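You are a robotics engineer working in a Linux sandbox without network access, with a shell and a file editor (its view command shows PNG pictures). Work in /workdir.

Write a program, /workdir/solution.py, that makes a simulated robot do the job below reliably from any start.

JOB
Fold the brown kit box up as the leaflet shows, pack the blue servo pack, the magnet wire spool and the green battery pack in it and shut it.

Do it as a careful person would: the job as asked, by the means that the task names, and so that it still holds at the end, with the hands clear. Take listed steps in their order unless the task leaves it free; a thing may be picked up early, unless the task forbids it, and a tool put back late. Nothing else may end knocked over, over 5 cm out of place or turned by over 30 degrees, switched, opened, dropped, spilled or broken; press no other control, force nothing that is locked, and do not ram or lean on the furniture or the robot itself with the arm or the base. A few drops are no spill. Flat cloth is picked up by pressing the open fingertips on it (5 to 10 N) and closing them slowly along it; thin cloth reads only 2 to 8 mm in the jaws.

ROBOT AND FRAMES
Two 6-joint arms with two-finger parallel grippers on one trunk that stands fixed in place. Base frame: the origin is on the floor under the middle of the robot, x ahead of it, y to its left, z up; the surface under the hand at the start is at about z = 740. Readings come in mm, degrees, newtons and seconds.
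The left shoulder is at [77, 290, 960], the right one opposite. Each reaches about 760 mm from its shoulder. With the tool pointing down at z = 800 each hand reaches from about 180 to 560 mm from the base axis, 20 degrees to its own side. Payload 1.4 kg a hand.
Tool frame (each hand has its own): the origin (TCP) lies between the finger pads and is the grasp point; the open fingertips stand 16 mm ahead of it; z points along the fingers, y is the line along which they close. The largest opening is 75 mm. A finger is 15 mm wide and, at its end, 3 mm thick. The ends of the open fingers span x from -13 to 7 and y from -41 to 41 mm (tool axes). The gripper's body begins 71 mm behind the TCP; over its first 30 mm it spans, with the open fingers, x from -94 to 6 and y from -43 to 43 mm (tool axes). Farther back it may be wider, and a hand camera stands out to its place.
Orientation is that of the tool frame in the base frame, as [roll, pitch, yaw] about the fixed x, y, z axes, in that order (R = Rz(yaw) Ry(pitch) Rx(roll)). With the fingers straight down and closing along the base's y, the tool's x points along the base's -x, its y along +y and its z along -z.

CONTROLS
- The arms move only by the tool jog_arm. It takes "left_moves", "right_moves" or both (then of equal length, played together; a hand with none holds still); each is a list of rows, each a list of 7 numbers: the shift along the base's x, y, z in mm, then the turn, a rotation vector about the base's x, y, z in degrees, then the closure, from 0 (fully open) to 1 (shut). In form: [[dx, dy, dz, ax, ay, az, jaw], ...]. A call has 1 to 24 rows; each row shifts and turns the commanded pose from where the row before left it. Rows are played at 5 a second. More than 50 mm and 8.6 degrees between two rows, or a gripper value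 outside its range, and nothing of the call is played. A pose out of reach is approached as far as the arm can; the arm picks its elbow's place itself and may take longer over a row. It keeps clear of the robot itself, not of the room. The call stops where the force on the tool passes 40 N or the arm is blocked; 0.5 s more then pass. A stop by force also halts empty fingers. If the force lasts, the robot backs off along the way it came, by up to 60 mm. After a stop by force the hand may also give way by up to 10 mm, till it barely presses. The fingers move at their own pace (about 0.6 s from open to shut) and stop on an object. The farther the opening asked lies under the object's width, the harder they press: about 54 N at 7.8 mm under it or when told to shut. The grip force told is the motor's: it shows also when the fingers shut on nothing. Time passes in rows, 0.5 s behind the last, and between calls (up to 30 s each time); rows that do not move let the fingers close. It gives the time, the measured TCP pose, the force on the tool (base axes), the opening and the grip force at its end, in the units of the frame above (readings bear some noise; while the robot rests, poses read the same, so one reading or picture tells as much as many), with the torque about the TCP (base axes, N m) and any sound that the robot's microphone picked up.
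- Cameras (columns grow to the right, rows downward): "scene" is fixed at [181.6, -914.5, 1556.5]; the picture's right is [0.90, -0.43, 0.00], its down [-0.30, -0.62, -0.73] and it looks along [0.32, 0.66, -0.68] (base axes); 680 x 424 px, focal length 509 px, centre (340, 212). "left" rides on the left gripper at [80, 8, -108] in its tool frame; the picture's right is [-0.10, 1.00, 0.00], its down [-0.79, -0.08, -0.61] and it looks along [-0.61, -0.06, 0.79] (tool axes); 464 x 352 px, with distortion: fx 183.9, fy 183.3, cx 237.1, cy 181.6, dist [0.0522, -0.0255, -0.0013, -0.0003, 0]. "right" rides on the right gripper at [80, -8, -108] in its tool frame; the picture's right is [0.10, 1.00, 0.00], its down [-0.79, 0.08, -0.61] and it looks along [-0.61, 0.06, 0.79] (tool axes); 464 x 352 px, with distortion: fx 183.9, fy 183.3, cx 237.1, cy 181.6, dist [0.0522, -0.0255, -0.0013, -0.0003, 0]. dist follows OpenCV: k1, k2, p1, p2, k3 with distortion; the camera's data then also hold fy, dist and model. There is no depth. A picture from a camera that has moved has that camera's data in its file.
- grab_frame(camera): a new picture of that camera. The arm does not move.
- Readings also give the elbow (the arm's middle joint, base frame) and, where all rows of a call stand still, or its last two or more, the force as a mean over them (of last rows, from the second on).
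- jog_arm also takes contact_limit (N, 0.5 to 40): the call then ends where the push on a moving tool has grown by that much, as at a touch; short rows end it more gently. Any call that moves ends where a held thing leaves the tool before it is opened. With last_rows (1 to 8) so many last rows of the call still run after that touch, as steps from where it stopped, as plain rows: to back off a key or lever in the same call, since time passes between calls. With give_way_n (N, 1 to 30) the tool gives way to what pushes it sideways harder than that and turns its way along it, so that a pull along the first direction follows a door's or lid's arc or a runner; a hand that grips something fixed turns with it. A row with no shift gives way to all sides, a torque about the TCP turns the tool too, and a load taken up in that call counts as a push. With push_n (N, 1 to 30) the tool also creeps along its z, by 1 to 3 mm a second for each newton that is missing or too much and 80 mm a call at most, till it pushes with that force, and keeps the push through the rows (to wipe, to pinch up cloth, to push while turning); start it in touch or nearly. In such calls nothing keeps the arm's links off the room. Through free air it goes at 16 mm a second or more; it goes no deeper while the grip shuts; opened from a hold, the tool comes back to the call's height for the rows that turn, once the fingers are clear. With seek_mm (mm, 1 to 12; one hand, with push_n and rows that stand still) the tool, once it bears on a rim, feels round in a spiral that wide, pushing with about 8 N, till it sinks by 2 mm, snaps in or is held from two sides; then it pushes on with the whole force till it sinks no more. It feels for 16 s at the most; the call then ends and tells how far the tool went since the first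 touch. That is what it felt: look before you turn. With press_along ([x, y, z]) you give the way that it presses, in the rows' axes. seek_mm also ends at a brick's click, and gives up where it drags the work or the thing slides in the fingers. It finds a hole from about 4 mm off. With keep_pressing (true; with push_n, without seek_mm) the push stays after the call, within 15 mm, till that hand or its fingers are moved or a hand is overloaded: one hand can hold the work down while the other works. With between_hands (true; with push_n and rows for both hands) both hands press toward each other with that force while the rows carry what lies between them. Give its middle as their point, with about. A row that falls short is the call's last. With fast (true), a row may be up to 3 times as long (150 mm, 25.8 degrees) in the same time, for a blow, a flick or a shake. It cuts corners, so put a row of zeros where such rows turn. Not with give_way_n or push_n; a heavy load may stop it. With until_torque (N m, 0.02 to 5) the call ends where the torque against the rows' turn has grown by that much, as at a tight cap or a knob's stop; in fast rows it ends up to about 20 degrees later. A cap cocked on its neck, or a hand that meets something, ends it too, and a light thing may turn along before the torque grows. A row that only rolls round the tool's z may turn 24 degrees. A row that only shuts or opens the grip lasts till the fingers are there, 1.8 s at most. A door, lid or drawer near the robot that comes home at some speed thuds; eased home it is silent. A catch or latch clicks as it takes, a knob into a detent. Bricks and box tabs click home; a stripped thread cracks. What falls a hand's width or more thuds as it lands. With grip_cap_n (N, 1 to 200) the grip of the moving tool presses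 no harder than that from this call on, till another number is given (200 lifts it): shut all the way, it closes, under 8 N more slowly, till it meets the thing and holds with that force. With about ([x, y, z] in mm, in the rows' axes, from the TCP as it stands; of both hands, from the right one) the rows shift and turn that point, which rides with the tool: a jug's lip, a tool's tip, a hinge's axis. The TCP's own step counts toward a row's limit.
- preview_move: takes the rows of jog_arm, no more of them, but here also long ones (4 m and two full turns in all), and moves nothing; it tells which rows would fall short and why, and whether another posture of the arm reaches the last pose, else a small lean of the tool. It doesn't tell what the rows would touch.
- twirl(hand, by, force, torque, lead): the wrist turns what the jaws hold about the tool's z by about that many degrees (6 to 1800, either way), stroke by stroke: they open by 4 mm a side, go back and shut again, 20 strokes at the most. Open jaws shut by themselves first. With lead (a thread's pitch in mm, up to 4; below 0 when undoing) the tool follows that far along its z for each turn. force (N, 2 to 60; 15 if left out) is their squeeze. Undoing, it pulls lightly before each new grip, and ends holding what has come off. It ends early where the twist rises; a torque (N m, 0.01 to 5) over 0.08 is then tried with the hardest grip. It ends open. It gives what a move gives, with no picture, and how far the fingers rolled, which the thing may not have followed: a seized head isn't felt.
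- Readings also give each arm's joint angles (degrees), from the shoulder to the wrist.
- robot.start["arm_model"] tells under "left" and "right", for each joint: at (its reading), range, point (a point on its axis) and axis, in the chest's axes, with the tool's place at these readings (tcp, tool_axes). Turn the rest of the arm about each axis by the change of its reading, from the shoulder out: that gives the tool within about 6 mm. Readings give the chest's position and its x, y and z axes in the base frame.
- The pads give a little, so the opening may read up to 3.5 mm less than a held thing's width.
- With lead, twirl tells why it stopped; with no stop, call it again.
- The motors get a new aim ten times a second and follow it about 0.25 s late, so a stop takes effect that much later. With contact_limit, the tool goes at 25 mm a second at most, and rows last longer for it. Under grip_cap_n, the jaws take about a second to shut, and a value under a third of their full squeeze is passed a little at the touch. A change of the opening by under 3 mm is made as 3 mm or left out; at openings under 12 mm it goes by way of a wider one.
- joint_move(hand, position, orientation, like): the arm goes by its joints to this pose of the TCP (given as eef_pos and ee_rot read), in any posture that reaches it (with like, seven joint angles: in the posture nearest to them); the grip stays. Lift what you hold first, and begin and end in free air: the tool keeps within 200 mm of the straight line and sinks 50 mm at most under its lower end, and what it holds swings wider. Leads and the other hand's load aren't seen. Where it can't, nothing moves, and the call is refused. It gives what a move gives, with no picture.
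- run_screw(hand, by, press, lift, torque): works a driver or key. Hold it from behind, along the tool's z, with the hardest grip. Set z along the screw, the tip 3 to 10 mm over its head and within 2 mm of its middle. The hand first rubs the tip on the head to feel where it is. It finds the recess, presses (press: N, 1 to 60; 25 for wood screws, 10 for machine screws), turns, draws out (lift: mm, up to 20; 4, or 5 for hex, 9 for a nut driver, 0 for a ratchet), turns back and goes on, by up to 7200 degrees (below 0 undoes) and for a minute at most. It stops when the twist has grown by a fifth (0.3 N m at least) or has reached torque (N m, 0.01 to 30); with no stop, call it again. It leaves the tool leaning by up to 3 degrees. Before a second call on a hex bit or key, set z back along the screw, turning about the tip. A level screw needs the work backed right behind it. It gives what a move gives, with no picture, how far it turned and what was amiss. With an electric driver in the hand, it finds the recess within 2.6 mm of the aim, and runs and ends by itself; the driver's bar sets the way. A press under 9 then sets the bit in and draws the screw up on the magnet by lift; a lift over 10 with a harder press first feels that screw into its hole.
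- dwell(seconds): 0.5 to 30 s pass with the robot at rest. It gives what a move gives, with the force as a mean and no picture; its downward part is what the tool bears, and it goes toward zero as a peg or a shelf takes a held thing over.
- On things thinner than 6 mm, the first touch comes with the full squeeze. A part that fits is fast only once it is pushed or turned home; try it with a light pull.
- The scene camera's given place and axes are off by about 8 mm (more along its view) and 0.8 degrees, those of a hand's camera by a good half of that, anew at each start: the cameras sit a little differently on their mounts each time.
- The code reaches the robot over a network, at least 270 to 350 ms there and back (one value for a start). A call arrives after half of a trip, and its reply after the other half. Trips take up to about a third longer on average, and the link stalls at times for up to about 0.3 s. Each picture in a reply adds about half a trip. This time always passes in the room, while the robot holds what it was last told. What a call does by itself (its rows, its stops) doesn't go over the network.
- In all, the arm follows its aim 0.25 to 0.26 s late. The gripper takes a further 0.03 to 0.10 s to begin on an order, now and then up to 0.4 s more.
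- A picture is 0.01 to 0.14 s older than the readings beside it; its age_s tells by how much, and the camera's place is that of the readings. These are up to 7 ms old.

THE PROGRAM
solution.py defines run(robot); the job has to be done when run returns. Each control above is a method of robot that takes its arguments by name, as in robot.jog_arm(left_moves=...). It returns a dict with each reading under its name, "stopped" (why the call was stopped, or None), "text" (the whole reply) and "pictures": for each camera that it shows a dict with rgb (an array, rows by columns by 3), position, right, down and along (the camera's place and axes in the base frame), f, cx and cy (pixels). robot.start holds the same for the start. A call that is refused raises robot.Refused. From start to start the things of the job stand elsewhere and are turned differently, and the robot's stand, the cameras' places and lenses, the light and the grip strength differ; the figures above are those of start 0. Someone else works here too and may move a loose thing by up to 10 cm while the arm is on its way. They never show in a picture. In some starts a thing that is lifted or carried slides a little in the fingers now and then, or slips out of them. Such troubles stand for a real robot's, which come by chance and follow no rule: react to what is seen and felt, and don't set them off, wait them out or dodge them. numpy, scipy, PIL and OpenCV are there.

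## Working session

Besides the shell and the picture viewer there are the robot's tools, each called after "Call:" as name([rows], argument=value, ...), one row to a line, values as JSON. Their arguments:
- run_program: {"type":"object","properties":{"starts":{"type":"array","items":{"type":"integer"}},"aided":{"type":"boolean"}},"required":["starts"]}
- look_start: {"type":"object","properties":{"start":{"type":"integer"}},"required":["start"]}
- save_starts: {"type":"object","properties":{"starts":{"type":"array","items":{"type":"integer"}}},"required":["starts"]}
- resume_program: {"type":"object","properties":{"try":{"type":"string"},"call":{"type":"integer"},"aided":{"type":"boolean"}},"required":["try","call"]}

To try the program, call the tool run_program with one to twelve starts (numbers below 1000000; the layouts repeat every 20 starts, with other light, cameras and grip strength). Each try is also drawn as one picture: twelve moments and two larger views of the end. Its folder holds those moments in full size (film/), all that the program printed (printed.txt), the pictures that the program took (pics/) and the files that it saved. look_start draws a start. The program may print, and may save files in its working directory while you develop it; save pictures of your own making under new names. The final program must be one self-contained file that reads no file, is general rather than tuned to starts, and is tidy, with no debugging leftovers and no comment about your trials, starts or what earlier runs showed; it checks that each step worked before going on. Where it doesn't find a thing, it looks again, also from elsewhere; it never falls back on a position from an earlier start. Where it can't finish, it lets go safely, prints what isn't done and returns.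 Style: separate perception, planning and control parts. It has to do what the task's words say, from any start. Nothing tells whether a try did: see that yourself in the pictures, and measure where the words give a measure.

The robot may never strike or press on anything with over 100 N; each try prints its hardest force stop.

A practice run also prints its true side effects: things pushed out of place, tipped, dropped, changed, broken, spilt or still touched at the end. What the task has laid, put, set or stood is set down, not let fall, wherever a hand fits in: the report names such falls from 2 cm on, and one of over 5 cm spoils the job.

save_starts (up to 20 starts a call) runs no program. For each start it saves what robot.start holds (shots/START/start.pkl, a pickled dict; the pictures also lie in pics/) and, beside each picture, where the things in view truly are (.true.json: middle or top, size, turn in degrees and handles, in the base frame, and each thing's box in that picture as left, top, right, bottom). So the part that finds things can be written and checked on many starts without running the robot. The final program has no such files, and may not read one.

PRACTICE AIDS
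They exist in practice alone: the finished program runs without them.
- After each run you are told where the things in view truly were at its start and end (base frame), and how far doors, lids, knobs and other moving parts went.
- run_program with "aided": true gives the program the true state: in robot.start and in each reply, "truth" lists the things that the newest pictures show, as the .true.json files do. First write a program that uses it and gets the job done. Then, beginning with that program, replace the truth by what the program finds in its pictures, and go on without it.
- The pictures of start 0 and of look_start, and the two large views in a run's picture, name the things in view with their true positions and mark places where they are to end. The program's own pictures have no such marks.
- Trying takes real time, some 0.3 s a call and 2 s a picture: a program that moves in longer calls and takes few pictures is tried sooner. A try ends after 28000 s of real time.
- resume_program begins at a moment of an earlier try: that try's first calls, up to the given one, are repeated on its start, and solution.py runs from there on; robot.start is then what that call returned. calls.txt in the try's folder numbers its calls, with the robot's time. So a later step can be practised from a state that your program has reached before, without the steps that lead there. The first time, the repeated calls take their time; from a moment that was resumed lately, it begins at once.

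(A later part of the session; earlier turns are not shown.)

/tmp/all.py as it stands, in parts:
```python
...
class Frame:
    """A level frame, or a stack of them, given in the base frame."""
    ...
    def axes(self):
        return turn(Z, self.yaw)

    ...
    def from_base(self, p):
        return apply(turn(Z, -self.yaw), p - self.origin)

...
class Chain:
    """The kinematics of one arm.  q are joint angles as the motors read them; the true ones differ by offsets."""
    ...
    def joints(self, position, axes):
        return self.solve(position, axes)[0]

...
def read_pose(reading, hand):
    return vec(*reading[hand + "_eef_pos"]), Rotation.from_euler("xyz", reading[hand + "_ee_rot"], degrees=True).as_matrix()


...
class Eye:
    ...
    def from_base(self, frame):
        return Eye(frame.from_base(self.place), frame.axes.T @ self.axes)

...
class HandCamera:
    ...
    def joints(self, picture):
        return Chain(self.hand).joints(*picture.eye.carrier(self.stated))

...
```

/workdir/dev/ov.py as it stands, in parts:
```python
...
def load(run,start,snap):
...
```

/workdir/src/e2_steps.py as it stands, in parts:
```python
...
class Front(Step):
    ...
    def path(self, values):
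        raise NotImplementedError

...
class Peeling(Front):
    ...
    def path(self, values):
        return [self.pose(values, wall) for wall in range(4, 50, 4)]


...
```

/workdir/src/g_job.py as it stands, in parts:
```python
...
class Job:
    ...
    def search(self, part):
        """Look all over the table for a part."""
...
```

```bash
cd /workdir; cat > /tmp/h3.py <<'E'
import sys; sys.path.insert(0,'/workdir/dev')
from data import *
for s in (15,17,18,3,6,9,10,16,19,0,1,13):
    d=glob.glob('/workdir/runs/%03d_start%d'%(int(sys.argv[1]),s))[0]; log=pickle.load(open(d+'/log.pkl','rb')); L=open(d+'/out.txt').read().splitlines()
    P=[int(l.split('/')[0]) for l in L if 'PRESS_HOME' in l]; ch=Chain('left',pickle.load(open(d+'/snap_2.pkl','rb'))['cams']['left'][0])
    for p0 in P:
        l=[x for x in L if ' see l' in x and int(x.split('/')[0])<p0 and 'NONE' not in x][-1]; m=re.search(r'\((-?\d+),(-?\d+),(-?\d+)\) z([-+]\d+)',l); x,y,yaw,z=map(float,m.groups()); f=Frame(vec(x,y,740+z),yaw)
        o=[]
        for i in (p0-1,p0,p0+1):
            r=log[i][2]; p,a=ch.tcp(Chain('left').joints(*read_pose(r,'left'))); A=f.axes.T@a
            o.append('w%.1f G%.0f %s lean%.0f roll%.0f'%(r['left_gripper_width'],r['left_finger_force'],f.from_base(p+a@FINGERTIP).round(0),np.degrees(np.arctan2(-A[1,2],-A[2,2])),np.degrees(np.arctan2(-A[0,2],-A[2,2]))))
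        ok=any(log[i][2].get('heard') for i in range(p0,p0+5))
        print(s,p0,'OK ' if ok else '-- ',' | '.join(o))
        if ok: break
E
python /tmp/h3.py 83
```

```text
15 260 OK  w11.1 G23 [-48.  74.  22.] lean-2 roll0 | w8.5 G30 [-48.  75.  21.] lean-2 roll0 | w9.0 G9 [-58.  73.  15.] lean-2 roll25
17 251 --  w15.1 G27 [-51.  71.  24.] lean0 roll7 | w12.2 G25 [-51.  72.  24.] lean0 roll7 | w10.7 G4 [-60.  73.  13.] lean1 roll25
17 312 OK  w11.6 G17 [-52.  72.  23.] lean-0 roll0 | w8.4 G37 [-52.  74.  21.] lean-1 roll0 | w8.4 G36 [-62.  72.  16.] lean0 roll25
18 241 OK  w14.5 G26 [-56.  71.  25.] lean0 roll0 | w10.9 G27 [-56.  72.  24.] lean0 roll0 | w9.2 G8 [-66.  73.  11.] lean0 roll26
3 201 OK  w14.0 G24 [-53.  70.  24.] lean1 roll1 | w10.8 G25 [-53.  72.  23.] lean0 roll1 | w9.4 G5 [-60.  71.  13.] lean0 roll24
6 243 --  w13.0 G28 [-50.  70.  25.] lean1 roll11 | w9.8 G28 [-50.  72.  23.] lean0 roll11 | w9.4 G8 [-54.  71.  21.] lean2 roll23
6 320 OK  w11.8 G21 [-53.  72.  20.] lean-0 roll0 | w8.4 G28 [-54.  73.  18.] lean-0 roll0 | w9.0 G12 [-61.  72.  11.] lean1 roll25
9 343 OK  w8.4 G51 [-55.  75.   8.] lean-1 roll-6 | w8.6 G31 [-55.  75.   8.] lean-1 roll-6 | w9.6 G10 [-45.  80.   1.] lean-2 roll20
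10 306 --  w17.1 G26 [-54.  68.  36.] lean2 roll-0 | w12.9 G26 [-53.  71.  35.] lean1 roll-0 | w12.6 G8 [-35.  64.  -4.] lean3 roll18
10 389 OK  w11.2 G22 [-52.  72.  22.] lean1 roll-0 | w8.4 G28 [-52.  73.  22.] lean0 roll-0 | w9.8 G5 [-42.  69.  -5.] lean1 roll19
16 247 OK  w12.9 G27 [-51.  71.  25.] lean-0 roll0 | w10.4 G26 [-51.  72.  23.] lean-0 roll0 | w9.6 G5 [-60.  73.  12.] lean-0 roll25
19 244 OK  w12.8 G25 [-54.  70.  25.] lean0 roll0 | w11.0 G26 [-54.  71.  24.] lean0 roll0 | w9.8 G5 [-64.  72.  10.] lean1 roll25
0 228 --  w16.1 G29 [-53.  67.  23.] lean1 roll1 | w12.7 G25 [-53.  69.  23.] lean1 roll1 | w11.2 G4 [-62.  71.  14.] lean1 roll25
0 267 OK  w10.5 G8 [-52.  73.  17.] lean-1 roll0 | w8.4 G32 [-52.  74.  15.] lean-1 roll-0 | w9.3 G10 [-59.  74.  11.] lean-1 roll24
1 270 --  w12.9 G26 [-53.  68.  34.] lean2 roll1 | w11.4 G26 [-53.  69.  32.] lean2 roll1 | w11.1 G8 [-60.  69.  12.] lean2 roll25
1 309 --  w17.1 G26 [-53.  69.  37.] lean1 roll1 | w8.4 G28 [-52.  73.  16.] lean-0 roll1 | w9.3 G11 [-49.  74.  17.] lean-2 roll22
1 379 OK  w12.0 G16 [-47.  70.  24.] lean0 roll-1 | w8.4 G30 [-47.  72.  22.] lean0 roll-1 | w9.0 G32 [-59.  71.  17.] lean2 roll27
13 400 OK  w12.6 G25 [-53.  71.  22.] lean-0 roll-0 | w8.5 G26 [-53.  73.  20.] lean-0 roll-0 | w8.9 G10 [-62.  77.  16.] lean-1 roll25
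```

```bash
cd /workdir; sed -n '/snapshot 5/,/snapshot 8/p' runs/083_start3/out.txt | cut -c1-150; echo; sed -n '/snapshot 5/,$p' runs/083_start6/out.txt | cut -c1-150; grep -n "^class Part" -B2 -A48 src/c_box.py
```

```text
340/812 == snapshot 5
342/817  parts l gree (562,-139,-77) T(545,-137,-77) blue (525,136,-19) T(526,123,157) magn (535,1,-38) T(527,-9,-102)
342/817 PICK_UP blue servo pack l [0, 0] 3 1 1 1 3 0 room 10 44
347/827  see l m0.75/148 (277,-17,6) z-3 T(307,-48,3) 
348/830 SET_DOWN  l [0, 0] 3 1 1 1 3 0 room 10
349/832 NOTE [('left hand out of reach, approached as far as the arm can', "row 7 (row 7: the arm would meet the robot's body; short by 5.0 mm 
351/835  parts l blue - T(-43,-5,-182)
351/835 == snapshot 6
355/846  parts r gree (551,-117,-76) T(545,-137,-77) magn (527,12,-100) T(527,-9,-102)
355/846 PICK_UP magnet wire spool r [0, 0] 27 0 52 -0 -0 22 room 19 48
360/856  see r m0.80/80 (305,-31,5) z-0 T(307,-48,3) 
361/858 SET_DOWN  r [0, 0] 27 0 52 -0 -0 22 room 19
364/864  parts r magn (41,-2,22)in T(32,-5,-92)
364/864 == snapshot 7
366/872  parts r gree (546,-119,-74) T(545,-137,-77)
366/872 PICK_UP green battery pack r [0, 0] 1 -2 0 -1 -0 -1 room 7 32
371/882  see r m0.96/117 (304,-34,6) z+0 T(307,-48,3) 
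371/882 SET_DOWN  r [0, 0] 1 -2 0 -1 -0 -1 room 7
373/887 STOP ('the part has come down on something',)
373/887 LETGO
374/890 SET_DOWN  r [0, 0] 1 -2 0 -1 -0 -1 room 7
377/897  parts r gree (545,-124,-74) T(544,-145,-78)
380/903  see r m0.81/108 (304,-35,6) z+0 T(307,-48,3) 
382/907  parts r gree (544,-125,-74) T(544,-145,-78)
382/907 PICK_UP green battery pack r [0, 0] 1 -1 -0 -1 -1 -4 room 8 32
387/918  see r m0.94/117 (304,-34,6) z+1 T(307,-48,3) 
387/918 SET_DOWN  r [0, 0] 1 -1 -0 -1 -1 -4 room 8
389/923 STOP ('the part has come down on something',)
389/923 LETGO
390/927 SET_DOWN  r [0, 0] 1 -1 -0 -1 -1 -4 room 8
393/933  parts r gree (540,-130,-72) T(539,-150,-77)
396/940  see r m0.88/120 (304,-35,6) z+0 T(307,-48,3) 
398/947  parts r gree (540,-131,-75) T(539,-150,-77)
398/947 PICK_UP green battery pack r [180, 0] 3 0 -1 -0 -1 -1 room 7 32
403/958  see r m0.96/119 (304,-33,6) z+1 T(307,-48,3) 
403/958 SET_DOWN  r [180, 0] 3 0 -1 -0 -1 -1 room 7
405/964 STOP ('the part has come down on something',)
405/964 LETGO
406/968 SET_DOWN  r [180, 0] 3 0 -1 -0 -1 -1 room 7
409/974  parts r gree (535,-132,-76) T(536,-153,-78)
412/980  see r m0.80/71 (304,-34,6) z-0 T(307,-48,3) 
415/992  parts r gree (537,-135,-74) T(536,-153,-78)
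415/992 PICK_UP green battery pack r [0, 0] 1 1 -1 -0 -1 -2 room 6 32
420/1003  see r m0.96/119 (304,-33,6) z+0 T(307,-48,3) 
420/1003 SET_DOWN  r [0, 0] 1 1 -1 -0 -1 -2 room 6
422/1008 STOP ('the part has come down on something',)
422/1008 FAILED packing the green battery pack the part has come down on something
422/1008 LETGO
423/1011 SET_DOWN  r [0, 0] 1 1 -1 -0 -1 -2 room 6
426/1018  parts r gree (534,-138,-77) T(533,-158,-79)
427/1021 == snapshot 8

429/1057 == snapshot 5
432/1065  parts l gree - T(574,-161,86) blue (600,80,-60) T(599,72,-62) magn (587,-17,36) T(586,-22,109)
432/1065 PICK_UP blue servo pack l [0, 180] 33 -0 2 1 1 4 room 13 44
437/1076  see l m0.38/31 NONE T(302,51,23) 
439/1079  see l m0.90/99 (298,54,24) z+3 T(302,51,23) 
439/1079 SET_DOWN  l [0, 180] 33 -0 2 1 1 4 room 13
442/1088  parts l blue (-30,-30,184)in T(-22,-32,-179)
442/1088 == snapshot 6
444/1094  parts l gree (590,-161,-94) T(574,-161,86) magn (598,-15,-29) T(586,-22,109)
444/1094 PICK_UP magnet wire spool l [0, 0] 37 0 -72 -2 1 4 room 22 48
449/1104  see l m0.79/75 (303,56,24) z+5 T(302,51,23) 
449/1104 SET_DOWN  l [0, 0] 37 0 -72 -2 1 4 room 22
452/1111  parts l magn - T(31,-0,146)z766
452/1111 == snapshot 7
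455/1121  parts r gree (578,-148,-94) T(574,-161,86)
455/1121 PICK_UP green battery pack r [0, 0] -4 -5 -2 -1 -0 -5 room 12 32
460/1134  see r m0.91/118 (299,62,24) z+5 T(302,51,23) 
460/1134 SET_DOWN  r [0, 0] -4 -5 -2 -1 -0 -5 room 12
463/1140  parts r gree (-33,26,-5)in T(-33,26,-186)
463/1140 == snapshot 8
463/1140 station (299,62,24) -> (295,-38,5) 9>24 1s
466/1149  see l m0.84/53 (302,57,24) z-1 T(302,51,23) 
466/1149 TOW  l ['front wall', (90.0), 180] -0 0 room 24
470/1161  see l m0.91/70 (300,-35,6) z+2 T(299,-39,4) 
473/1169  see r m0.92/120 (300,-30,6) z+3 T(299,-39,4) 
475/1173  see r m0.87/87 (295,-33,6) z-0 T(299,-39,4) 
476/1175 LOWER_LID  r 0 -2 -2 room 24
484/1188  see r m0.88/104 (298,-29,6) z+3 T(299,-39,4) lid 63/63(2) flap 66/66(2)
484/1188   landing 85 tips [-35.  -1.] [13. 27.]
484/1188 DRAW_FLAP  r 0 -2 -2 room 24 52
495/1201  see r m0.88/99 (298,-33,6) z+2 T(298,-41,5) lid 73/74(2) flap 87/89(2)
495/1201   landing 68 tips [-44.  -1.] [ 1. 41.]
495/1201 TUCK_FLAP  r 0 -2 -2 room 24 52 7
497/1206     r g[-2.  9. 74.] e[ 1.  6. -4.] F[0. 1. 6.] w52/52 flap=92 lid=83 bw=86
498/1206  see r m0.85/92 (298,-34,6) z+3 T(298,-42,5) flap 102/92(2)
498/1206   landing 60 tips [-44.  -1.] [ 1. 24.]
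498/1206 PRESS_LID  r 0 -2 -2 room 24
499/1211     r g[-2. 16. 53.] e[-6. -7. -5.] F[-3. -5. 10.] w58/58 lid=93 flap=87 bw=88
499/1211 LEAVE_LID  r 0 -2 -2 room 24
501/1214  see r m0.92/174 (300,-35,6) z+1 T(298,-42,5) bw 89/88(2) lid 86/94(2) flap 90/86(0)
501/1214 == snapshot 9
503/1219 end bw=88 nbe=89 fbe=90 lid=94 wt=81 nwg=88 fw=90 cpu 133
114-
115-@dataclass(frozen=True, eq=False)
116:class Part:
117-    """A thing to be packed: its length, width and height, the way that its hue leads off the table's (with the
118-    span from none to all of it), and its place and heading in the box."""
119-    name: str
120-    size: tuple
121-    hue: tuple
122-    berth: Frame
123-    round: bool = False
124-    bevel: float = 0.0
125-
126-    def outline(self):
127-        """Points round its foot, and their outward normals."""
128-        if self.round:
129-            normals = apply(turn(Z, np.arange(0, 360, 15.0)), X)
130-            return normals * self.size[0] / 2, normals
131-        sides = [(way * (normal + share * along), way * normal) for normal, along in ((X, Y), (Y, X)) for way in (-1, 1)
132-                 for share in np.linspace(-0.85, 0.85, 6)]
133-        places, normals = map(np.array, zip(*sides))
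134-        return places * self.size / 2, normals
135-
136-    def fits_at(self, place):
137-        """Whether it lies in the box at this place, clear of where the wings and the flap come down."""
138-        return (np.abs(place.to_base(self.outline()[0])[:, :2] + (0, 5)) < (79, 70)).all()
139-
140-    def like(self, place, other):
141-        """The same place of the part, by the heading that is nearest to another's."""
142-        return Frame(place.origin, other.yaw + wrap(place.yaw - other.yaw, 180) * (not self.round))
143-
144-    def span(self, facing):
145-        """Its width between jaws that are turned to it by this angle."""
146-        return self.size[0] if facing % 180 else self.size[1]
147-
148-
149-PARTS = [Part("blue servo pack", (66, 44, 24), ((-1, -0.3), 0.15, 0.55), Frame(vec(-31, -30, CARD), 0)),
150-         Part("magnet wire spool", (48, 48, 23), ((1, 0), 0.6, 1.0), Frame(vec(41, -2, CARD), 0), True),
151-         Part("green battery pack", (60, 32, 22), ((-0.2, 1), 0.1, 0.4), Frame(vec(-32, 26, CARD), 0), bevel=1.5)]
```

```bash
cd /workdir; wc -l src/*; cat solution.py; cat dev/hook.py
```

```text
   123 src/a_geom.py
   107 src/b_kin.py
   151 src/c_box.py
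   107 src/d1_sight.py
   186 src/d2_fit.py
    67 src/d3_calib.py
    95 src/d4_table.py
   147 src/d5_watch.py
   211 src/e1_room.py
   515 src/e2_steps.py
   230 src/f1_ctrl.py
   275 src/f2_hands.py
   472 src/g_job.py
  2686 total
exec(open('/workdir/dev/hook.py').read())
TIME_UP=1380; lim('lower_lid',2)
VERBOSE|={'tuck_flap','press_lid'}; WATCHED=['lid','flap','back wall']
patch_(Job,'lid_seen',lambda r,c,t,j,arm,*a:P('  landing %.0f'%r.landing,'tips',*[(lambda p:vec(p@r.radial(r.start),p@r.normal(r.start)).round(0))(arm.frame.from_base(arm.measured()[0]+arm.measured()[1]@finger_point(arm.attitude,s*Y,arm.width))-r.corner(r.start)) for s in(-1,1)]))
def run(robot):
    wrapped(steps_from)(robot)
"""development wrapper: builds the program from src/, logs, and compares with the truth"""
import sys,glob,pickle,time,traceback
exec(''.join(open(f).read() for f in sorted(glob.glob('/workdir/src/*.py'))))
np.set_printoptions(precision=1,suppress=True,linewidth=220)
def tname(n):
    n=n.replace('brown kit box','').strip()
    return {'':'floor','lid flap':'flap'}.get(n,n.replace('left','far').replace('right','near').replace('lid wing','wing'))
SHORT=dict(zip(PANEL_NAMES,'floor fw wt iw bw lid flap fs ffe fbe fwg ns nfe nbe nwg'.split()))
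TIME_UP=1400
class TimeUp(BaseException): pass
class Spy:
    def __init__(s,robot):
        s.robot=robot; s.start=robot.start; s.Refused=robot.Refused; s.T={}; s.log=[]; s.n=0; s.time=0; s.take('start',{},robot.start)
    def take(s,k,kw,r):
        s.seen={tname(t['name']):t for t in r.get('truth',[])}; s.T.update(s.seen); s.log.append((k,kw,r)); s.time=r.get('time_s',s.time)
        ex=[(a,v) for a,v in r.items() if not any(a.endswith(x) for x in ['_pos','_rot','_force','_torque','_width',' angles','_elbow','position','axes',' force']) and a not in ('text','truth','pictures','time_s','arm_model') and v is not None and 'joints allow' not in a and 'so far' not in a and 'left the tool' not in str(v)]
        if ex and k in('jog_arm','joint_move','dwell') and not r.get('stopped'): P('NOTE',str(ex)[:130])
        return r
    def __getattr__(s,k):
        def f(**kw):
            if s.time>TIME_UP: raise TimeUp()
            s.n+=1; return s.take(k,kw,getattr(s.robot,k)(**kw))
        return f
    def frame(s):
        b=s.T.get('floor'); return b and Frame(vec(*b['centre'][:2],740),wrap(b['yaw']+180))
SPY=JOB=None; VERBOSE=set(); STACK=[]; BASEN=0
def P(*a): print('%d/%.0f'%(SPY.n+BASEN,SPY.time) if SPY else '',*a)
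def F(f): return '(%.0f,%.0f,%.0f)'%(*f.origin[:2],f.yaw)
def truth(names=None): return ' '.join('%s=%.0f'%(SHORT[n],t['now']) for n,t in SPY.seen.items() if 'now' in t and abs(t['now'])>1.5 and (names is None or n in names))
def tpart(p,inbox):
    t=SPY.T.get(p.name)
    if not t: return ''
    f=Frame(vec(*t['centre']),t.get('yaw',0)); return F(SPY.frame().relative(f) if inbox else f)+('' if t['centre'][2]<758 else 'z%.0f'%t['centre'][2])
def patch_(cls,name,after=None,before=None):
    f=getattr(cls,name) if cls else globals()[name]
    def g(*a,**k):
        ctx=before(*a,**k) if before else None; STACK.append(name); t=time.process_time()
        try: r=f(*a,**k)
        finally: STACK.pop()
        if after: after(r,ctx,time.process_time()-t,*a,**k)
        return r
    setattr(cls,name,g) if cls else globals().__setitem__(name,g)
def _see(r,d0,t,w,hand):
    s=LAST[0]; tf=SPY.frame(); tr=lambda n:SPY.seen.get(n,{}).get('now')
    folds=' '.join('%s %.0f%s(%.0f)'%(SHORT[n],w.angles[k],'' if tr(n) is None else '/%.0f'%tr(n),w.doubts[k]) for k,n in enumerate(PANEL_NAMES) if d0[k]>KNOWN or (tr(n) is not None and abs(tr(n)-w.angles[k])>7))
    P(' see',hand[0],'m%.2f/%.0f'%(s.match,s.support),'NONE' if r is None else F(w.frame)+' z%+.0f'%(r.origin[2]-740),'T'+F(tf) if tf else '',folds)
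LAST=[None]
patch_(BoxFit,'solve',lambda r,*a,**k:LAST.__setitem__(0,r if LAST[0] is None or r.match>=LAST[0].match else LAST[0]))
patch_(Watch,'see_box',_see,lambda w,h:(LAST.__setitem__(0,None),w.doubts.copy())[1])
patch_(Watch,'survey',lambda r,c,t,w,*a:P('survey',r,F(w.frame),'T'+F(SPY.frame()) if SPY.frame() else '',[(p.name[:4],F(f)) for p,f in w.places.items()],[c.offsets for c in w.chains.values()],'%.0fs'%t))
patch_(Watch,'see_parts',lambda r,c,t,w,h,ps:P(' parts',h[0],' '.join('%s %s T%s'%(p.name[:4],(F(w.packed[p])+'in' if p in w.packed else F(r[p])) if p in r else '-',tpart(p,p in w.packed)) for p in ps)))
patch_(None,'choose_station',lambda r,c,t,site,o,steps,later=():r and P('station',F(site.frame),'->',F(r),'%.0f>%.0f'%tuple(rate_stations(site,steps,vec(*[(*f.origin[:2],f.yaw) for f in (site.frame,r)]))),'%.0fs'%t))
CH=[None]
patch_(None,'choose',lambda r,*a,**k:CH.__setitem__(0,r)); patch_(None,'plan_carry',lambda r,*a,**k:CH.__setitem__(0,r[1]))
patch_(Job,'let_go',None,lambda j:P('LETGO'))
def _stroke(name):
    def before(h,arm,*a):
        st=CH[0]; P(name.upper(),getattr(getattr(a[0],'crease',a[0]),'panel',getattr(a[0],'name','')) if a else '',arm.hand[0],' '.join('%.0f'%v if np.ndim(v)==0 and not isinstance(v,tuple) else str([getattr(u,'panel',np.round(u) if isinstance(u,float) else u) for u in v]).replace('np.float64','') for v in st.values) if st else '','room %.0f'%st.room if st else '',*['%.0f'%x for x in a[2:] if isinstance(x,(float,bool,np.bool_,int))])
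    patch_(Hands,name,None,before)
for n in vars(Hands).copy():
    if n not in('withdraw','push_lid','let_go','plant','follow') and n[0]!='_': _stroke(n)
def _play(r,arms,t,rig,*a,**k):
    if VERBOSE&set(STACK) and 'travel' not in STACK:
        for x in arms: P('    %s g%s e%s F%s w%.0f/%.0f'%(x.hand[0],x.goal.round(0),(x.tip-x.goal).round(0),x.felt.round(0),x.width,x.gap),truth(WATCHED))
WATCHED=None
patch_(Rig,'play',_play,lambda rig,*a,**k:[x for x in rig.arms.values() if x.rows]); patch_(Rig,'travel')
def snapshot(tag):
    w,rig=JOB.watch,JOB.rig; rb=w.robot; w.robot=rig.robot=None
    import copy
    st=dict(n=SPY.n+BASEN,T=SPY.T,cams={h:(c.chain.offsets,c.mount.place,c.mount.axes,c.stated.place,c.stated.axes) for h,c in w.cameras.items()},pal={h:vars(p) for h,p in w.palettes.items()},
        frame=vars(w.frame),drift=w.drift,angles=w.angles.copy(),doubts=w.doubts.copy(),clutter=w.clutter[0].distance<0,places={p.name:vars(f) for p,f in w.places.items()},packed={p.name:vars(f) for p,f in w.packed.items()},
        arms={h:dict(lag_up=a.lag_up,lag_down=a.lag_down,command=a.command,gap=a.gap,rest=a in JOB.resting) for h,a in rig.arms.items()},reading={k:v for k,v in rig.reading.items() if k!='pictures'},
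        latest={h:{k:v for k,v in vars(p).items() if k!='eye'} for h,p in w.latest.items()})
    w.robot=rig.robot=rb; pickle.dump(st,open('snap_%s.pkl'%tag,'wb')); P('== snapshot',tag)
def restore(robot,path):
    global BASEN
    st=pickle.load(open(path,'rb')); BASEN=st['n']; SPY.T={**st['T'],**SPY.T}
    HandCamera.__init__=lambda s,hand,start:(setattr(s,'hand',hand),setattr(s,'chain',Chain(hand,st['cams'][hand][0])),setattr(s,'mount',Eye(*st['cams'][hand][1:3])),setattr(s,'stated',Eye(*st['cams'][hand][3:])))[0]
    robot.start={**st['reading'],**robot.start}; job=Job(robot); w=job.watch
    w.palettes={h:Palette(**p) for h,p in st['pal'].items()}; w.frame=Frame(**st['frame']); w.drift,w.angles,w.doubts=st['drift'],st['angles'],st['doubts']; w.clutter=[Slab(st['clutter'],CLUTTER_HEIGHT)]
    w.places={p:Frame(**st['places'][p.name]) for p in PARTS if p.name in st['places']}
    w.packed={p:Frame(**st['packed'][p.name]) for p in PARTS if p.name in st.get('packed',{})}
    for h,d in st['latest'].items(): w.latest[h]=p=Picture.__new__(Picture); vars(p).update(d)
    for h,d in st['arms'].items():
        a=job.rig[h]; a.take_up(d['command']); a.lag_up,a.lag_down,a.gap=d['lag_up'],d['lag_down'],d['gap']; a.frame=w.frame
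        if d['rest']: job.resting.add(a)
    return job
def steps_from(job,first=0,last=99):
    for k,st in list(enumerate(job.steps()))[first:last]:
        try: job.persist(*st[1:]); job.rest(*job.holding)
        except Failed as e:
            P('FAILED',st[0],e); job.let_go()
            if k<3: raise
        snapshot(str(k))
    job.rest(*job.rig.arms.values()); SPY.grab_frame(camera='scene')
_Stopped=Stopped.__init__
def _st(s,*a): _Stopped(s,*a); P('STOP',str(a)[:110])
Stopped.__init__=_st
def wrapped(f,snap=None):
    def run(robot):
        global SPY,JOB
        sys.stdout=open('out.txt','w',buffering=1); SPY=Spy(robot)
        try: JOB=restore(SPY,snap(robot) if callable(snap) else snap) if snap else Job(SPY); f(JOB)
        except (Stopped,Failed,TimeUp) as e: P('ABORT',repr(e)[:300])
        except Exception: P('CRASH',traceback.format_exc()[-1500:])
        finally:
            P('end',truth(),'cpu %.0f'%time.process_time()); pickle.dump(SPY.log,open('log.pkl','wb'))
    return run
patch_(Hands,'plant',lambda r,n,t,h,arm,p,v:P('  plant want %.0f aim %.0f got %.0f n%d F%s'%(p.inside,*r,SPY.n-n,arm.felt.round(0))),lambda *a:SPY.n)

def find_snap(pattern):
    def f(robot):
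        c=[(abs(pickle.load(open(p,'rb'))['reading']['time_s']-robot.start.get('time_s',0))+norm(vec(*pickle.load(open(p,'rb'))['reading']['left_eef_pos'])-robot.start.get('left_eef_pos',0))/50,p) for p in glob.glob('/workdir/runs/'+pattern)]
        d,p=min(c); print('snap',p,d,list(robot.start)); open('base.txt','w').write(str(pickle.load(open(p,'rb'))['n'])); open('snapfrom.txt','w').write(p); return p
    return f

NT={}
def lim(n,k):
    def f(*a):
        NT[n]=NT.get(n,0)+1
        if NT[n]>k: raise Failed('enough')
    patch_(Hands,n,None,f)
```

```bash
cd /workdir; cat src/g_job.py
```

```text
# =====================================================================================================
# The job
# =====================================================================================================

SIDES = [Crease(name + " side", 84 * way * X, way * X, 49.5, 45, 164, 84, firm_grip=26) for name, way in (("far", 1), ("near", -1))]
WINGS = [Crease(name + " wing", vec(79.5 * way, -208, 0), way * X, 41.5, 18, 176, 84) for name, way in (("far", 1), ("near", -1))]
FLAP = Crease("flap", vec(0, -262.7, 0), -Y, 40, 35, 94, 37, steep=90)
FRONT = Crease("front wall", vec(0, 71.2, 0), Y, 50, 25, 90, 85)
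EARS = [Ear("far back ear", 1, -1), Ear("near back ear", -1, -1), Ear("far front ear", 1, 1), Ear("near front ear", -1, 1)]
FRONT_FOLDS = "front wall", "wall top", "inner wall"
ROLLING = Peeling(0, 0), Raising(15, 3), Hooking(46, 5), Tucking(22, 64)
LID_FOLDS = "back wall", "lid", "flap"
LIFTING, PUSHING, SHUTTING = Lifting(0, 0, 40), Pushing(12, 2, 58), Shutting(36, 4, 58)
EAR_HOLD, LID_HOLD = Hold((-180, 135), (40, 28), 16), LidHold((20,), (35, 16), 13)
FRONT_HOLD, TUCK_HOLD = Hold((-30,), (25, 12), 20), Hold((-180,), (40, 28), 16)

# How the folds may come out, as angle and doubt.
ROLLED = {"front wall": (90, 0), "wall top": (86, 0), "inner wall": (93, 0), "far side": (89.5, 0), "near side": (89.5, 0),
          "far front ear": (90, 0), "near front ear": (90, 0)}
CURLED = {"front wall": (24, 14), "wall top": (5, 8), "inner wall": (58, 16)}
UNROLLED = {"front wall": (45, 18), "wall top": (35, 16), "inner wall": (60, 16), "far side": (85, 4), "near side": (85, 4),
            "far front ear": (88, 8), "near front ear": (88, 8)}
SHUT = {"back wall": (90, 1), "lid": (87, 5), "flap": (90, 0), "far wing": (90, 0), "near wing": (90, 0)}
LOWERED = {"back wall": (89, 2), "lid": (63, 8), "flap": (63, 8), "far wing": (93, 2), "near wing": (93, 2)}
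DRAWN = {"back wall": (87, 3), "lid": (77, 6), "flap": (82, 10)}
TUCKED, STANDING = {"back wall": (87, 2), "lid": (86, 4), "flap": (93, 4)}, {"back wall": (88, 2), "lid": (78, 4), "flap": (76, 12)}
SPRUNG = {"back wall": (50, 12), "lid": (45, 12), "flap": (55, 18)}

SURVEY = [((400, 190, 140), -60, (-8, 8)), ((470, 90, 125), 10, (-22, 10)), ((350, 110, 130), -115, (5, -12))]
SEARCH = [((330, 170, 225), -15, (0, 0)), ((430, 90, 225), 0, (-15, 5)), ((350, 130, 225), -100, (0, 0)), ((330, 260, 215), 45, (0, 0))]


class Job:
    def __init__(self, robot):
        self.watch = Watch(robot)
        self.rig = Rig(robot, self.watch.chains)
        self.hands = Hands(self.rig)
        self.resting, self.holding = set(), set()
        self.carried = None

    # ----- getting about -----

    def site(self, box=False, without=None):
        return Site(self.watch.chains, self.watch.frame, self.watch.slabs(box, without))

    def travel(self, arm, pose):
        self.resting.discard(arm)
        self.rig.travel(arm, pose, self.watch.slabs(without=self.carried and self.carried[0].part))

    def rest(self, *arms):
        for arm in arms:
            if arm in self.holding:
                self.holding.remove(arm)
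                self.hands.withdraw(arm)
            if arm not in self.resting:
                position, axes = REST[arm.hand]
                self.travel(arm, Pose(position - TABLE_Z * Z, axes, ZERO, FULL_GAP).moved(BASE, arm.frame))
                self.resting.add(arm)

    def take(self, hand):
        """An arm to work with; the other one makes way unless it is holding the box."""
        arm, other = self.rig[hand], self.rig[other_hand(hand)]
        if other not in self.holding:
            self.rest(other)
        arm.frame = self.watch.frame
        return arm

    # ----- looking -----

    def go_to_lookout(self, arm, place, yaw, tilt):
        """The place is given for the left hand."""
        side, arm.frame = vec(1, 1 if arm.hand == "left" else -1, 1), BASE
        self.travel(arm, Pose(place * side, tool_axes(side[1] * yaw, vec(*tilt, 0) * side), ZERO, FULL_GAP))

    def survey(self):
        watch, start = self.watch, self.rig.robot.start["pictures"]
        for attempt in range(3):
            self.rest(*self.rig.arms.values())
            scene, pictures = [Picture(start["scene"]), watch.grab("scene")], {}
            for hand in HANDS:
                arm = self.take(hand)
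                pictures[hand] = [Picture(start[hand])] * (attempt == 0) + [watch.grab(hand)]
                for place, yaw, tilt in SURVEY:
                    self.go_to_lookout(arm, place + attempt * vec(-25, -20, 25), yaw, tilt)
                    pictures[hand].append(watch.grab(hand))
            found = watch.survey(scene, pictures)
            for arm in self.rig.arms.values():
                arm.take_up(arm.command)
            if found:
                return
        raise Failed("the blank was not found")

    def glance(self, arm, panels=()):
        frame = self.watch.see_box(arm.hand)
        arm.frame = frame or arm.frame
        return frame is not None and self.watch.sure_of(panels)

    def inspect(self, arm, panels=()):
        """Look at the box and these folds from the places that promise to tell the most."""
        watch, numbers = self.watch, panel_numbers(*panels)
        spot = Shape(watch.angles).rim_points()[np.isin(RIMS.panel, numbers or [0])].mean(0)
        arm.frame, frame = watch.frame, watch.frame

        def doubt(pose):
            seen = watch.foresee(arm.hand, *pose.tool(frame))
            way = np.abs(arm.chain.joints(*pose.tool(frame)) - arm.q).max()
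            return seen.doubts[numbers].sum() + seen.doubt_at(spot) + way / 60

        poses = viewpoints(self.site(box=True), arm.hand, spot, self.rig[other_hand(arm.hand)].balls)
        found = False
        for pose in sorted(poses, key=doubt)[:4]:
            self.travel(arm, pose.moved(frame, arm.frame))
            found |= self.glance(arm)
            if found and watch.sure_of(panels):
                break
        if not found:
            self.search_box(arm)

    def search_box(self, arm):
        """Look all over the table for the box, which may be folded otherwise than was thought."""
        for panel in PANELS:
            self.watch.disturb(panel, 12 * (self.watch.angle(panel) > 2))
        for lookout in SEARCH:
            self.go_to_lookout(arm, *lookout)
            if self.glance(arm):
                return
        raise Failed("the box was lost from view")

    def look(self, arm, panels=()):
        if not self.glance(arm, panels):
            self.inspect(arm, panels)

    def search(self, part):
        """Look all over the table for a part."""
        for hand in HANDS:
            arm = self.take(hand)
            for lookout in SEARCH:
                self.go_to_lookout(arm, *lookout)
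                self.glance(arm)
                if self.watch.see_parts(hand, [part]):
                    return
        raise Failed("the %s was not found" % part.name)

    def approach(self, step, hover=None, panels=(), hands=None, avoid=(), box=False):
        """Plan a step and bring a hand above it; plan anew if the box turns out to lie elsewhere."""
        for holder in self.holding:
            hands, avoid = [other_hand(holder.hand)], holder.outlines
        for _ in range(4):
            planned = self.watch.frame
            stance = choose(self.site(box), step, hands, avoid)
            if stance.room < LEAST_ROOM:
                raise Stopped("there is no room for the hand")
            arm, pose = self.take(stance.hand), hover(stance.values) if hover else step.poses(*stance.values)[0]
            self.travel(arm, pose)
            if not self.glance(arm, panels):
                self.inspect(arm, panels)
                self.travel(arm, pose)
                self.glance(arm)
            if planned.apart(self.watch.frame) < 25:
                return arm, stance.values
        raise Failed("the box doesn't stay in its place")

    # ----- placing and holding the box -----

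    def make_room(self, steps, later=()):
        """Slide the box by one of its standing walls to where these steps can be done."""
        watch = self.watch
        walls = [c for c in (*SIDES, FRONT) if watch.angle(c.panel) > 30] or [FLAP] * int(watch.angle(FLAP.panel) > 30)
        for _ in range(4 if walls else 0):
            goal = choose_station(self.site(), Shape(watch.angles).rim_points()[RIMS.crease == 0][::3], steps, later)
            if goal is None:
                return
            self.rest(*self.holding)
            kinds = tuple((c, watch.angle(c.panel), facing) for c in walls for facing in (0, 180))
            for share in (1, 0.5, 0.25):
                tow = Tow(kinds, watch.frame, watch.frame.toward(goal, share))
                if choose(self.site(), tow).room > 0:
                    break
            arm, values = self.approach(tow)
            if tow.start.apart(watch.frame) < 25:
                watch.disturb(values[0][0].panel, 6)
                watch.drift, watch.frame = 10, self.hands.tow(arm, tow, values)
                self.look(arm)

    def steady(self, hold, step, later=()):
        """See to it that one hand presses the box down, clear of where the other one has to work."""
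        for holder in self.holding:
            free = choose(self.site(), step, [other_hand(holder.hand)], holder.outlines)
            if free.hand in step.hands and free.room > min(choose(self.site(), step).room - 4, FAIR_ROOM):
                return
        self.rest(*self.holding)
        plans = []
        for hand in step.hands:
            first, *others = [choose(self.site(), due, [hand]) for due in (step, *later) if hand in due.hands]
            others = [stance for stance in others if stance.room > FAIR_ROOM]
            balls = np.vstack([stance.balls for stance in (first, *others)])
            room = min(first.room, choose(self.site(box=True), hold, [other_hand(hand)], balls).room)
            plans.append((min(room, 16) + 4 * len(others), other_hand(hand), balls))
        _, hand, balls = max(plans, key=lambda plan: plan[0])
        arm, values = self.approach(hold, hands=[hand], avoid=balls, box=True)
        self.holding.add(arm)
        self.hands.press_down(arm, hold.poses(*values)[1])

    # ----- folding -----

    def crease(self, c, later=()):
        watch, arm = self.watch, None
        for _ in range(12):
            if watch.angle(c.panel) >= c.enough:
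                return
            self.rest(*self.holding)
            self.make_room([c], later)
            keep = arm and choose(self.site(), c, [arm.hand]).room > FAIR_ROOM
            arm, values = self.approach(c, hands=[arm.hand] if keep else None)
            start = max(watch.angle(c.panel), 0)
            pinch = Pinch(c, start)
            watch.expect({c.panel: (max(pinch.rest - 10, start), 22)})
            for ear in EARS:
                if ear.wall == c.panel:
                    watch.disturb(ear.panel, 12 if pinch.bending else 3)
            if c in WINGS:
                watch.disturb(FLAP.panel, 5)
            self.hands.pinch_up(arm, pinch, values)
            self.look(arm, [c.panel])
        if watch.angle(c.panel) < c.enough - 6:
            raise Failed("the %s is not folded" % c.panel)

    def fold_sides(self):
        """The handier side comes first, as the blank can then be slid by it.  If both are out of reach, the
        lid's flap is raised to serve for that."""
        rooms = {c.panel: choose(self.site(), c).room for c in (*SIDES, FLAP)}
        first, second = sorted(SIDES, key=lambda c: -rooms[c.panel])
        if rooms[first.panel] < min(rooms[FLAP.panel], 6):
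            self.crease(FLAP)
        self.crease(first, [second])
        self.crease(second, EARS)

    def fold_ear(self, ear, later):
        watch = self.watch
        for _ in range(3):
            if watch.angle(ear.panel) >= EAR_ENOUGH:
                return
            self.make_room([ear], later)
            self.steady(EAR_HOLD, ear, later[:1])
            start = watch.angle(ear.panel)
            arm, values = self.approach(ear, lambda values: ear.astride(*values, start).raised(HOVER), [ear.panel, ear.wall])
            start, wall = watch.angle(ear.panel), watch.angle(ear.wall)
            watch.expect({ear.panel: (start, 6), ear.wall: (wall - 4, 9)}, {ear.panel: (60, 18), ear.wall: (wall, 5)})
            if self.hands.fold_ear(arm, ear, values, wall, start):
                watch.expect({ear.panel: (85, 6), ear.wall: (wall, 4)})
            self.look(arm, [ear.panel])
        if watch.angle(ear.panel) < EAR_ENOUGH - 10:
            raise Failed("the %s is not folded" % ear.panel)

    def fold_ears(self):
        for number, ear in enumerate(EARS):
            self.fold_ear(ear, EARS[number + 1:])

    def front_stroke(self):
        wall, top, inner = map(self.watch.angle, FRONT_FOLDS)
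        return front_stroke(max(wall, 0), top + inner)

    def work_front(self, arm, stroke, values):
        watch, hands = self.watch, self.hands
        unchanged = {name: (watch.angle(name), 5) for name in FRONT_FOLDS}
        if isinstance(stroke, Peeling):
            watch.expect({**unchanged, "front wall": (12, 9)})
            hands.peel_front(arm, stroke, values)
        elif isinstance(stroke, Raising):
            watch.expect({**unchanged, "front wall": (42, 14)})
            hands.raise_front(arm, stroke, values)
        elif isinstance(stroke, Hooking):
            watch.expect(unchanged, CURLED)
            if hands.hook_front(arm, stroke, values):
                watch.expect(CURLED)
        else:
            watch.expect(UNROLLED)
            if hands.tuck_front(arm, stroke, values):
                watch.expect(UNROLLED, ROLLED)

    def roll_over(self):
        for _ in range(16):
            if sum(map(self.watch.angle, FRONT_FOLDS)) > 260:
                return
            self.make_room(ROLLING)
            planned = self.front_stroke()
            if isinstance(planned, Hooking):
                self.rest(*self.holding)
            elif isinstance(planned, Tucking):
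                self.steady(TUCK_HOLD, planned)
            else:
                self.steady(FRONT_HOLD, planned, [ROLLING[1]])
            arm, values = self.approach(planned, panels=["front wall"])
            stroke = self.front_stroke()
            if type(stroke) is type(planned):
                self.work_front(arm, stroke, values)
                self.look(arm, ["front wall"])
        raise Failed("the front wall's tabs are not in their slots")

    def fold_lid(self):
        self.crease(FLAP, WINGS)
        first, second = sorted(WINGS, key=lambda c: -choose(self.site(), c).room)
        self.crease(first, [second])
        self.crease(second, [LIFTING, PUSHING])

    def lid_stroke(self, kind=Lid):
        return kind(*map(self.watch.angle, LID_FOLDS))

    def raise_back_wall(self):
        watch = self.watch
        for _ in range(6):
            start = self.lid_stroke().start
            if start > 32:
                return self.make_room([SHUTTING])
            kind, steps = (Lifting, [LIFTING, PUSHING]) if start < 8 else (Pushing, [PUSHING])
            self.make_room(steps, [SHUTTING])
            self.steady(LID_HOLD, steps[0], steps[1:])
            arm, values = self.approach(self.lid_stroke(kind), panels=LID_FOLDS[:2])
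            stroke = self.lid_stroke(kind)
            if kind is Lifting:
                watch.expect({"back wall": (14, 8), "lid": (1, 2), "flap": (56, 8)})
                self.hands.lift_lid(arm, stroke, values)
            else:
                watch.expect({"back wall": (34, 10), "lid": (4, 3), "flap": (stroke.flap, 4)})
                self.hands.raise_lid(arm, stroke, values)
            self.look(arm, LID_FOLDS[:2])
        raise Failed("the back wall is not raised")

    # ----- packing and shutting -----

    def pack(self, part):
        watch = self.watch
        self.rest(*self.holding)
        for attempt in range(8):
            lost = watch.place_of(part) is None
            if lost:
                self.search(part)
            place = watch.packed.get(part)
            if place and (part.like(place, part.berth).apart(part.berth) < 45 or attempt > 3):
                return
            source = watch.place_of(part)
            carry, stance = plan_carry(self.site(True, part), part, source, watch.frame.carrying(part.berth))
            if stance.room < LEAST_ROOM:
                watch.note_part(part, None)
                continue
            arm, taking = self.take(stance.hand), carry.taking(*stance.values)
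            arm.frame = source
            self.travel(arm, taking.backed(45).raised(HOVER))
            seen = watch.see_parts(arm.hand, {part, *watch.places}).get(part, source if lost else None)
            if seen is None:
                watch.note_part(part, None)
            elif source.apart(part.like(seen, source)) < 30:
                arm.frame = part.like(seen, source)
                self.carried = carry, arm.frame, taking
                if self.hands.pick_up(arm, part, taking, part.span(stance.values[0][0])):
                    self.deliver(arm, carry, stance.values)
                self.carried = None
        raise Failed("the %s is not in the box" % part.name)

    def deliver(self, arm, carry, values):
        watch, setting = self.watch, carry.setting(*values)
        berth, arm.frame = watch.frame.relative(carry.target), carry.target
        self.travel(arm, setting.raised(HOVER))
        if norm(berth.origin) < 70:
            self.look(arm)
            arm.frame = arm.frame.carrying(berth)
            if arm.frame.apart(carry.target) > 15:
                self.travel(arm, setting.raised(HOVER))
        self.hands.set_down(arm, setting)
        watch.note_part(carry.part, arm.frame.carrying(carry.arrival(*values)))
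        watch.see_parts(arm.hand, [carry.part])

    def lid_seen(self, arm, *cases):
        self.watch.expect(*cases)
        self.glance(arm)
        return self.lid_stroke(Shutting)

    def lead_flap(self, arm, stroke, values):
        """Draw the flap in until its edge is seen over the front wall, and squeeze it until it is seen inside."""
        self.lid_seen(arm, LOWERED)
        overlap = stroke.overlap
        for _ in range(5):
            if not self.hands.draw_flap(arm, stroke, values, overlap):
                continue
            seen, way = self.lid_seen(arm, DRAWN), 0
            while seen.landing < seen.outside and way < 20:
                way += np.clip(seen.landing - seen.inside, 5, 13)
                self.hands.tuck_flap(arm, stroke, values, overlap, way)
                seen = self.lid_seen(arm, TUCKED, STANDING)
                if seen.start > 168 and seen.flap > 82:
                    return self.hands.press_lid(arm, stroke, values)
            overlap = min(overlap + 4, stroke.overlap + 10)

    def shut(self):
        watch = self.watch
        for _ in range(3):
            self.make_room([SHUTTING])
            stroke = self.lid_stroke(Shutting)
            arm, values = self.approach(stroke, stroke.overlook)
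            overlooked = arm.frame
            self.travel(arm, stroke.poses(*values)[0])
            self.look(arm, LID_FOLDS[:2])
            if overlooked.apart(arm.frame) < 25:
                arm.frame, stroke = overlooked, self.lid_stroke(Shutting)
                self.travel(arm, stroke.poses(*values)[0])
                try:
                    self.hands.lower_lid(arm, stroke, values)
                    self.lead_flap(arm, stroke, values)
                finally:
                    watch.expect(SPRUNG, SHUT)
                self.hands.leave_lid(arm, stroke, values)
                self.look(arm, ["lid"])
                if self.lid_stroke().start > 172:
                    return
        raise Failed("the lid doesn't stay shut")

    # ----- the whole -----

    def let_go(self):
        """Put back what is carried, and take the hands off the work.  Gives the arms that were at it."""
        busy = sorted(set(self.rig.arms.values()) - self.resting, key=lambda arm: (arm in self.holding, arm.hand))
        self.holding.clear()
        for arm in busy:
            if len(arm.load):
                carry, arm.frame, taking = self.carried
                if arm.width > min(carry.part.size) - 6:
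                    self.travel(arm, taking.raised(HOVER))
                    self.hands.set_down(arm, taking)
                arm.load, self.carried = NOTHING, None
                self.watch.note_part(carry.part, None)
                self.watch.see_parts(arm.hand, [carry.part])
            self.hands.let_go(arm)
        return busy

    def persist(self, step, *arguments):
        """Do a step; after a stop, let go, look at the box afresh and go on from how it is."""
        for attempt in range(4):
            try:
                if attempt:
                    busy = self.let_go()
                    if busy and self.watch.clutter:
                        self.watch.drift = 20
                        self.inspect(busy[0], self.watch.loose_panels())
                return step(*arguments)
            except Stopped as stop:
                trouble = stop
        raise Failed(trouble)

    def steps(self):
        return [("finding the things", self.survey), ("raising the sides", self.fold_sides), ("folding in the ears", self.fold_ears),
                ("rolling the front wall over", self.roll_over), ("folding the lid's flap and wings", self.fold_lid),
                ("raising the back wall", self.raise_back_wall), *[("packing the " + part.name, self.pack, part) for part in PARTS],
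                ("shutting the lid", self.shut)]


def run(robot):
    job = Job(robot)
    steps = job.steps()
    try:
        while steps:
            job.persist(*steps[0][1:])
            steps.pop(0)
    except Failed as trouble:
        print("Not done: %s.  Cause: %s." % (", ".join(step[0] for step in steps), trouble))
    try:
        if steps:
            job.let_go()
        job.rest(*job.rig.arms.values())
    except Stopped as stop:
        print("The hands are not back at rest: %s." % stop)
```

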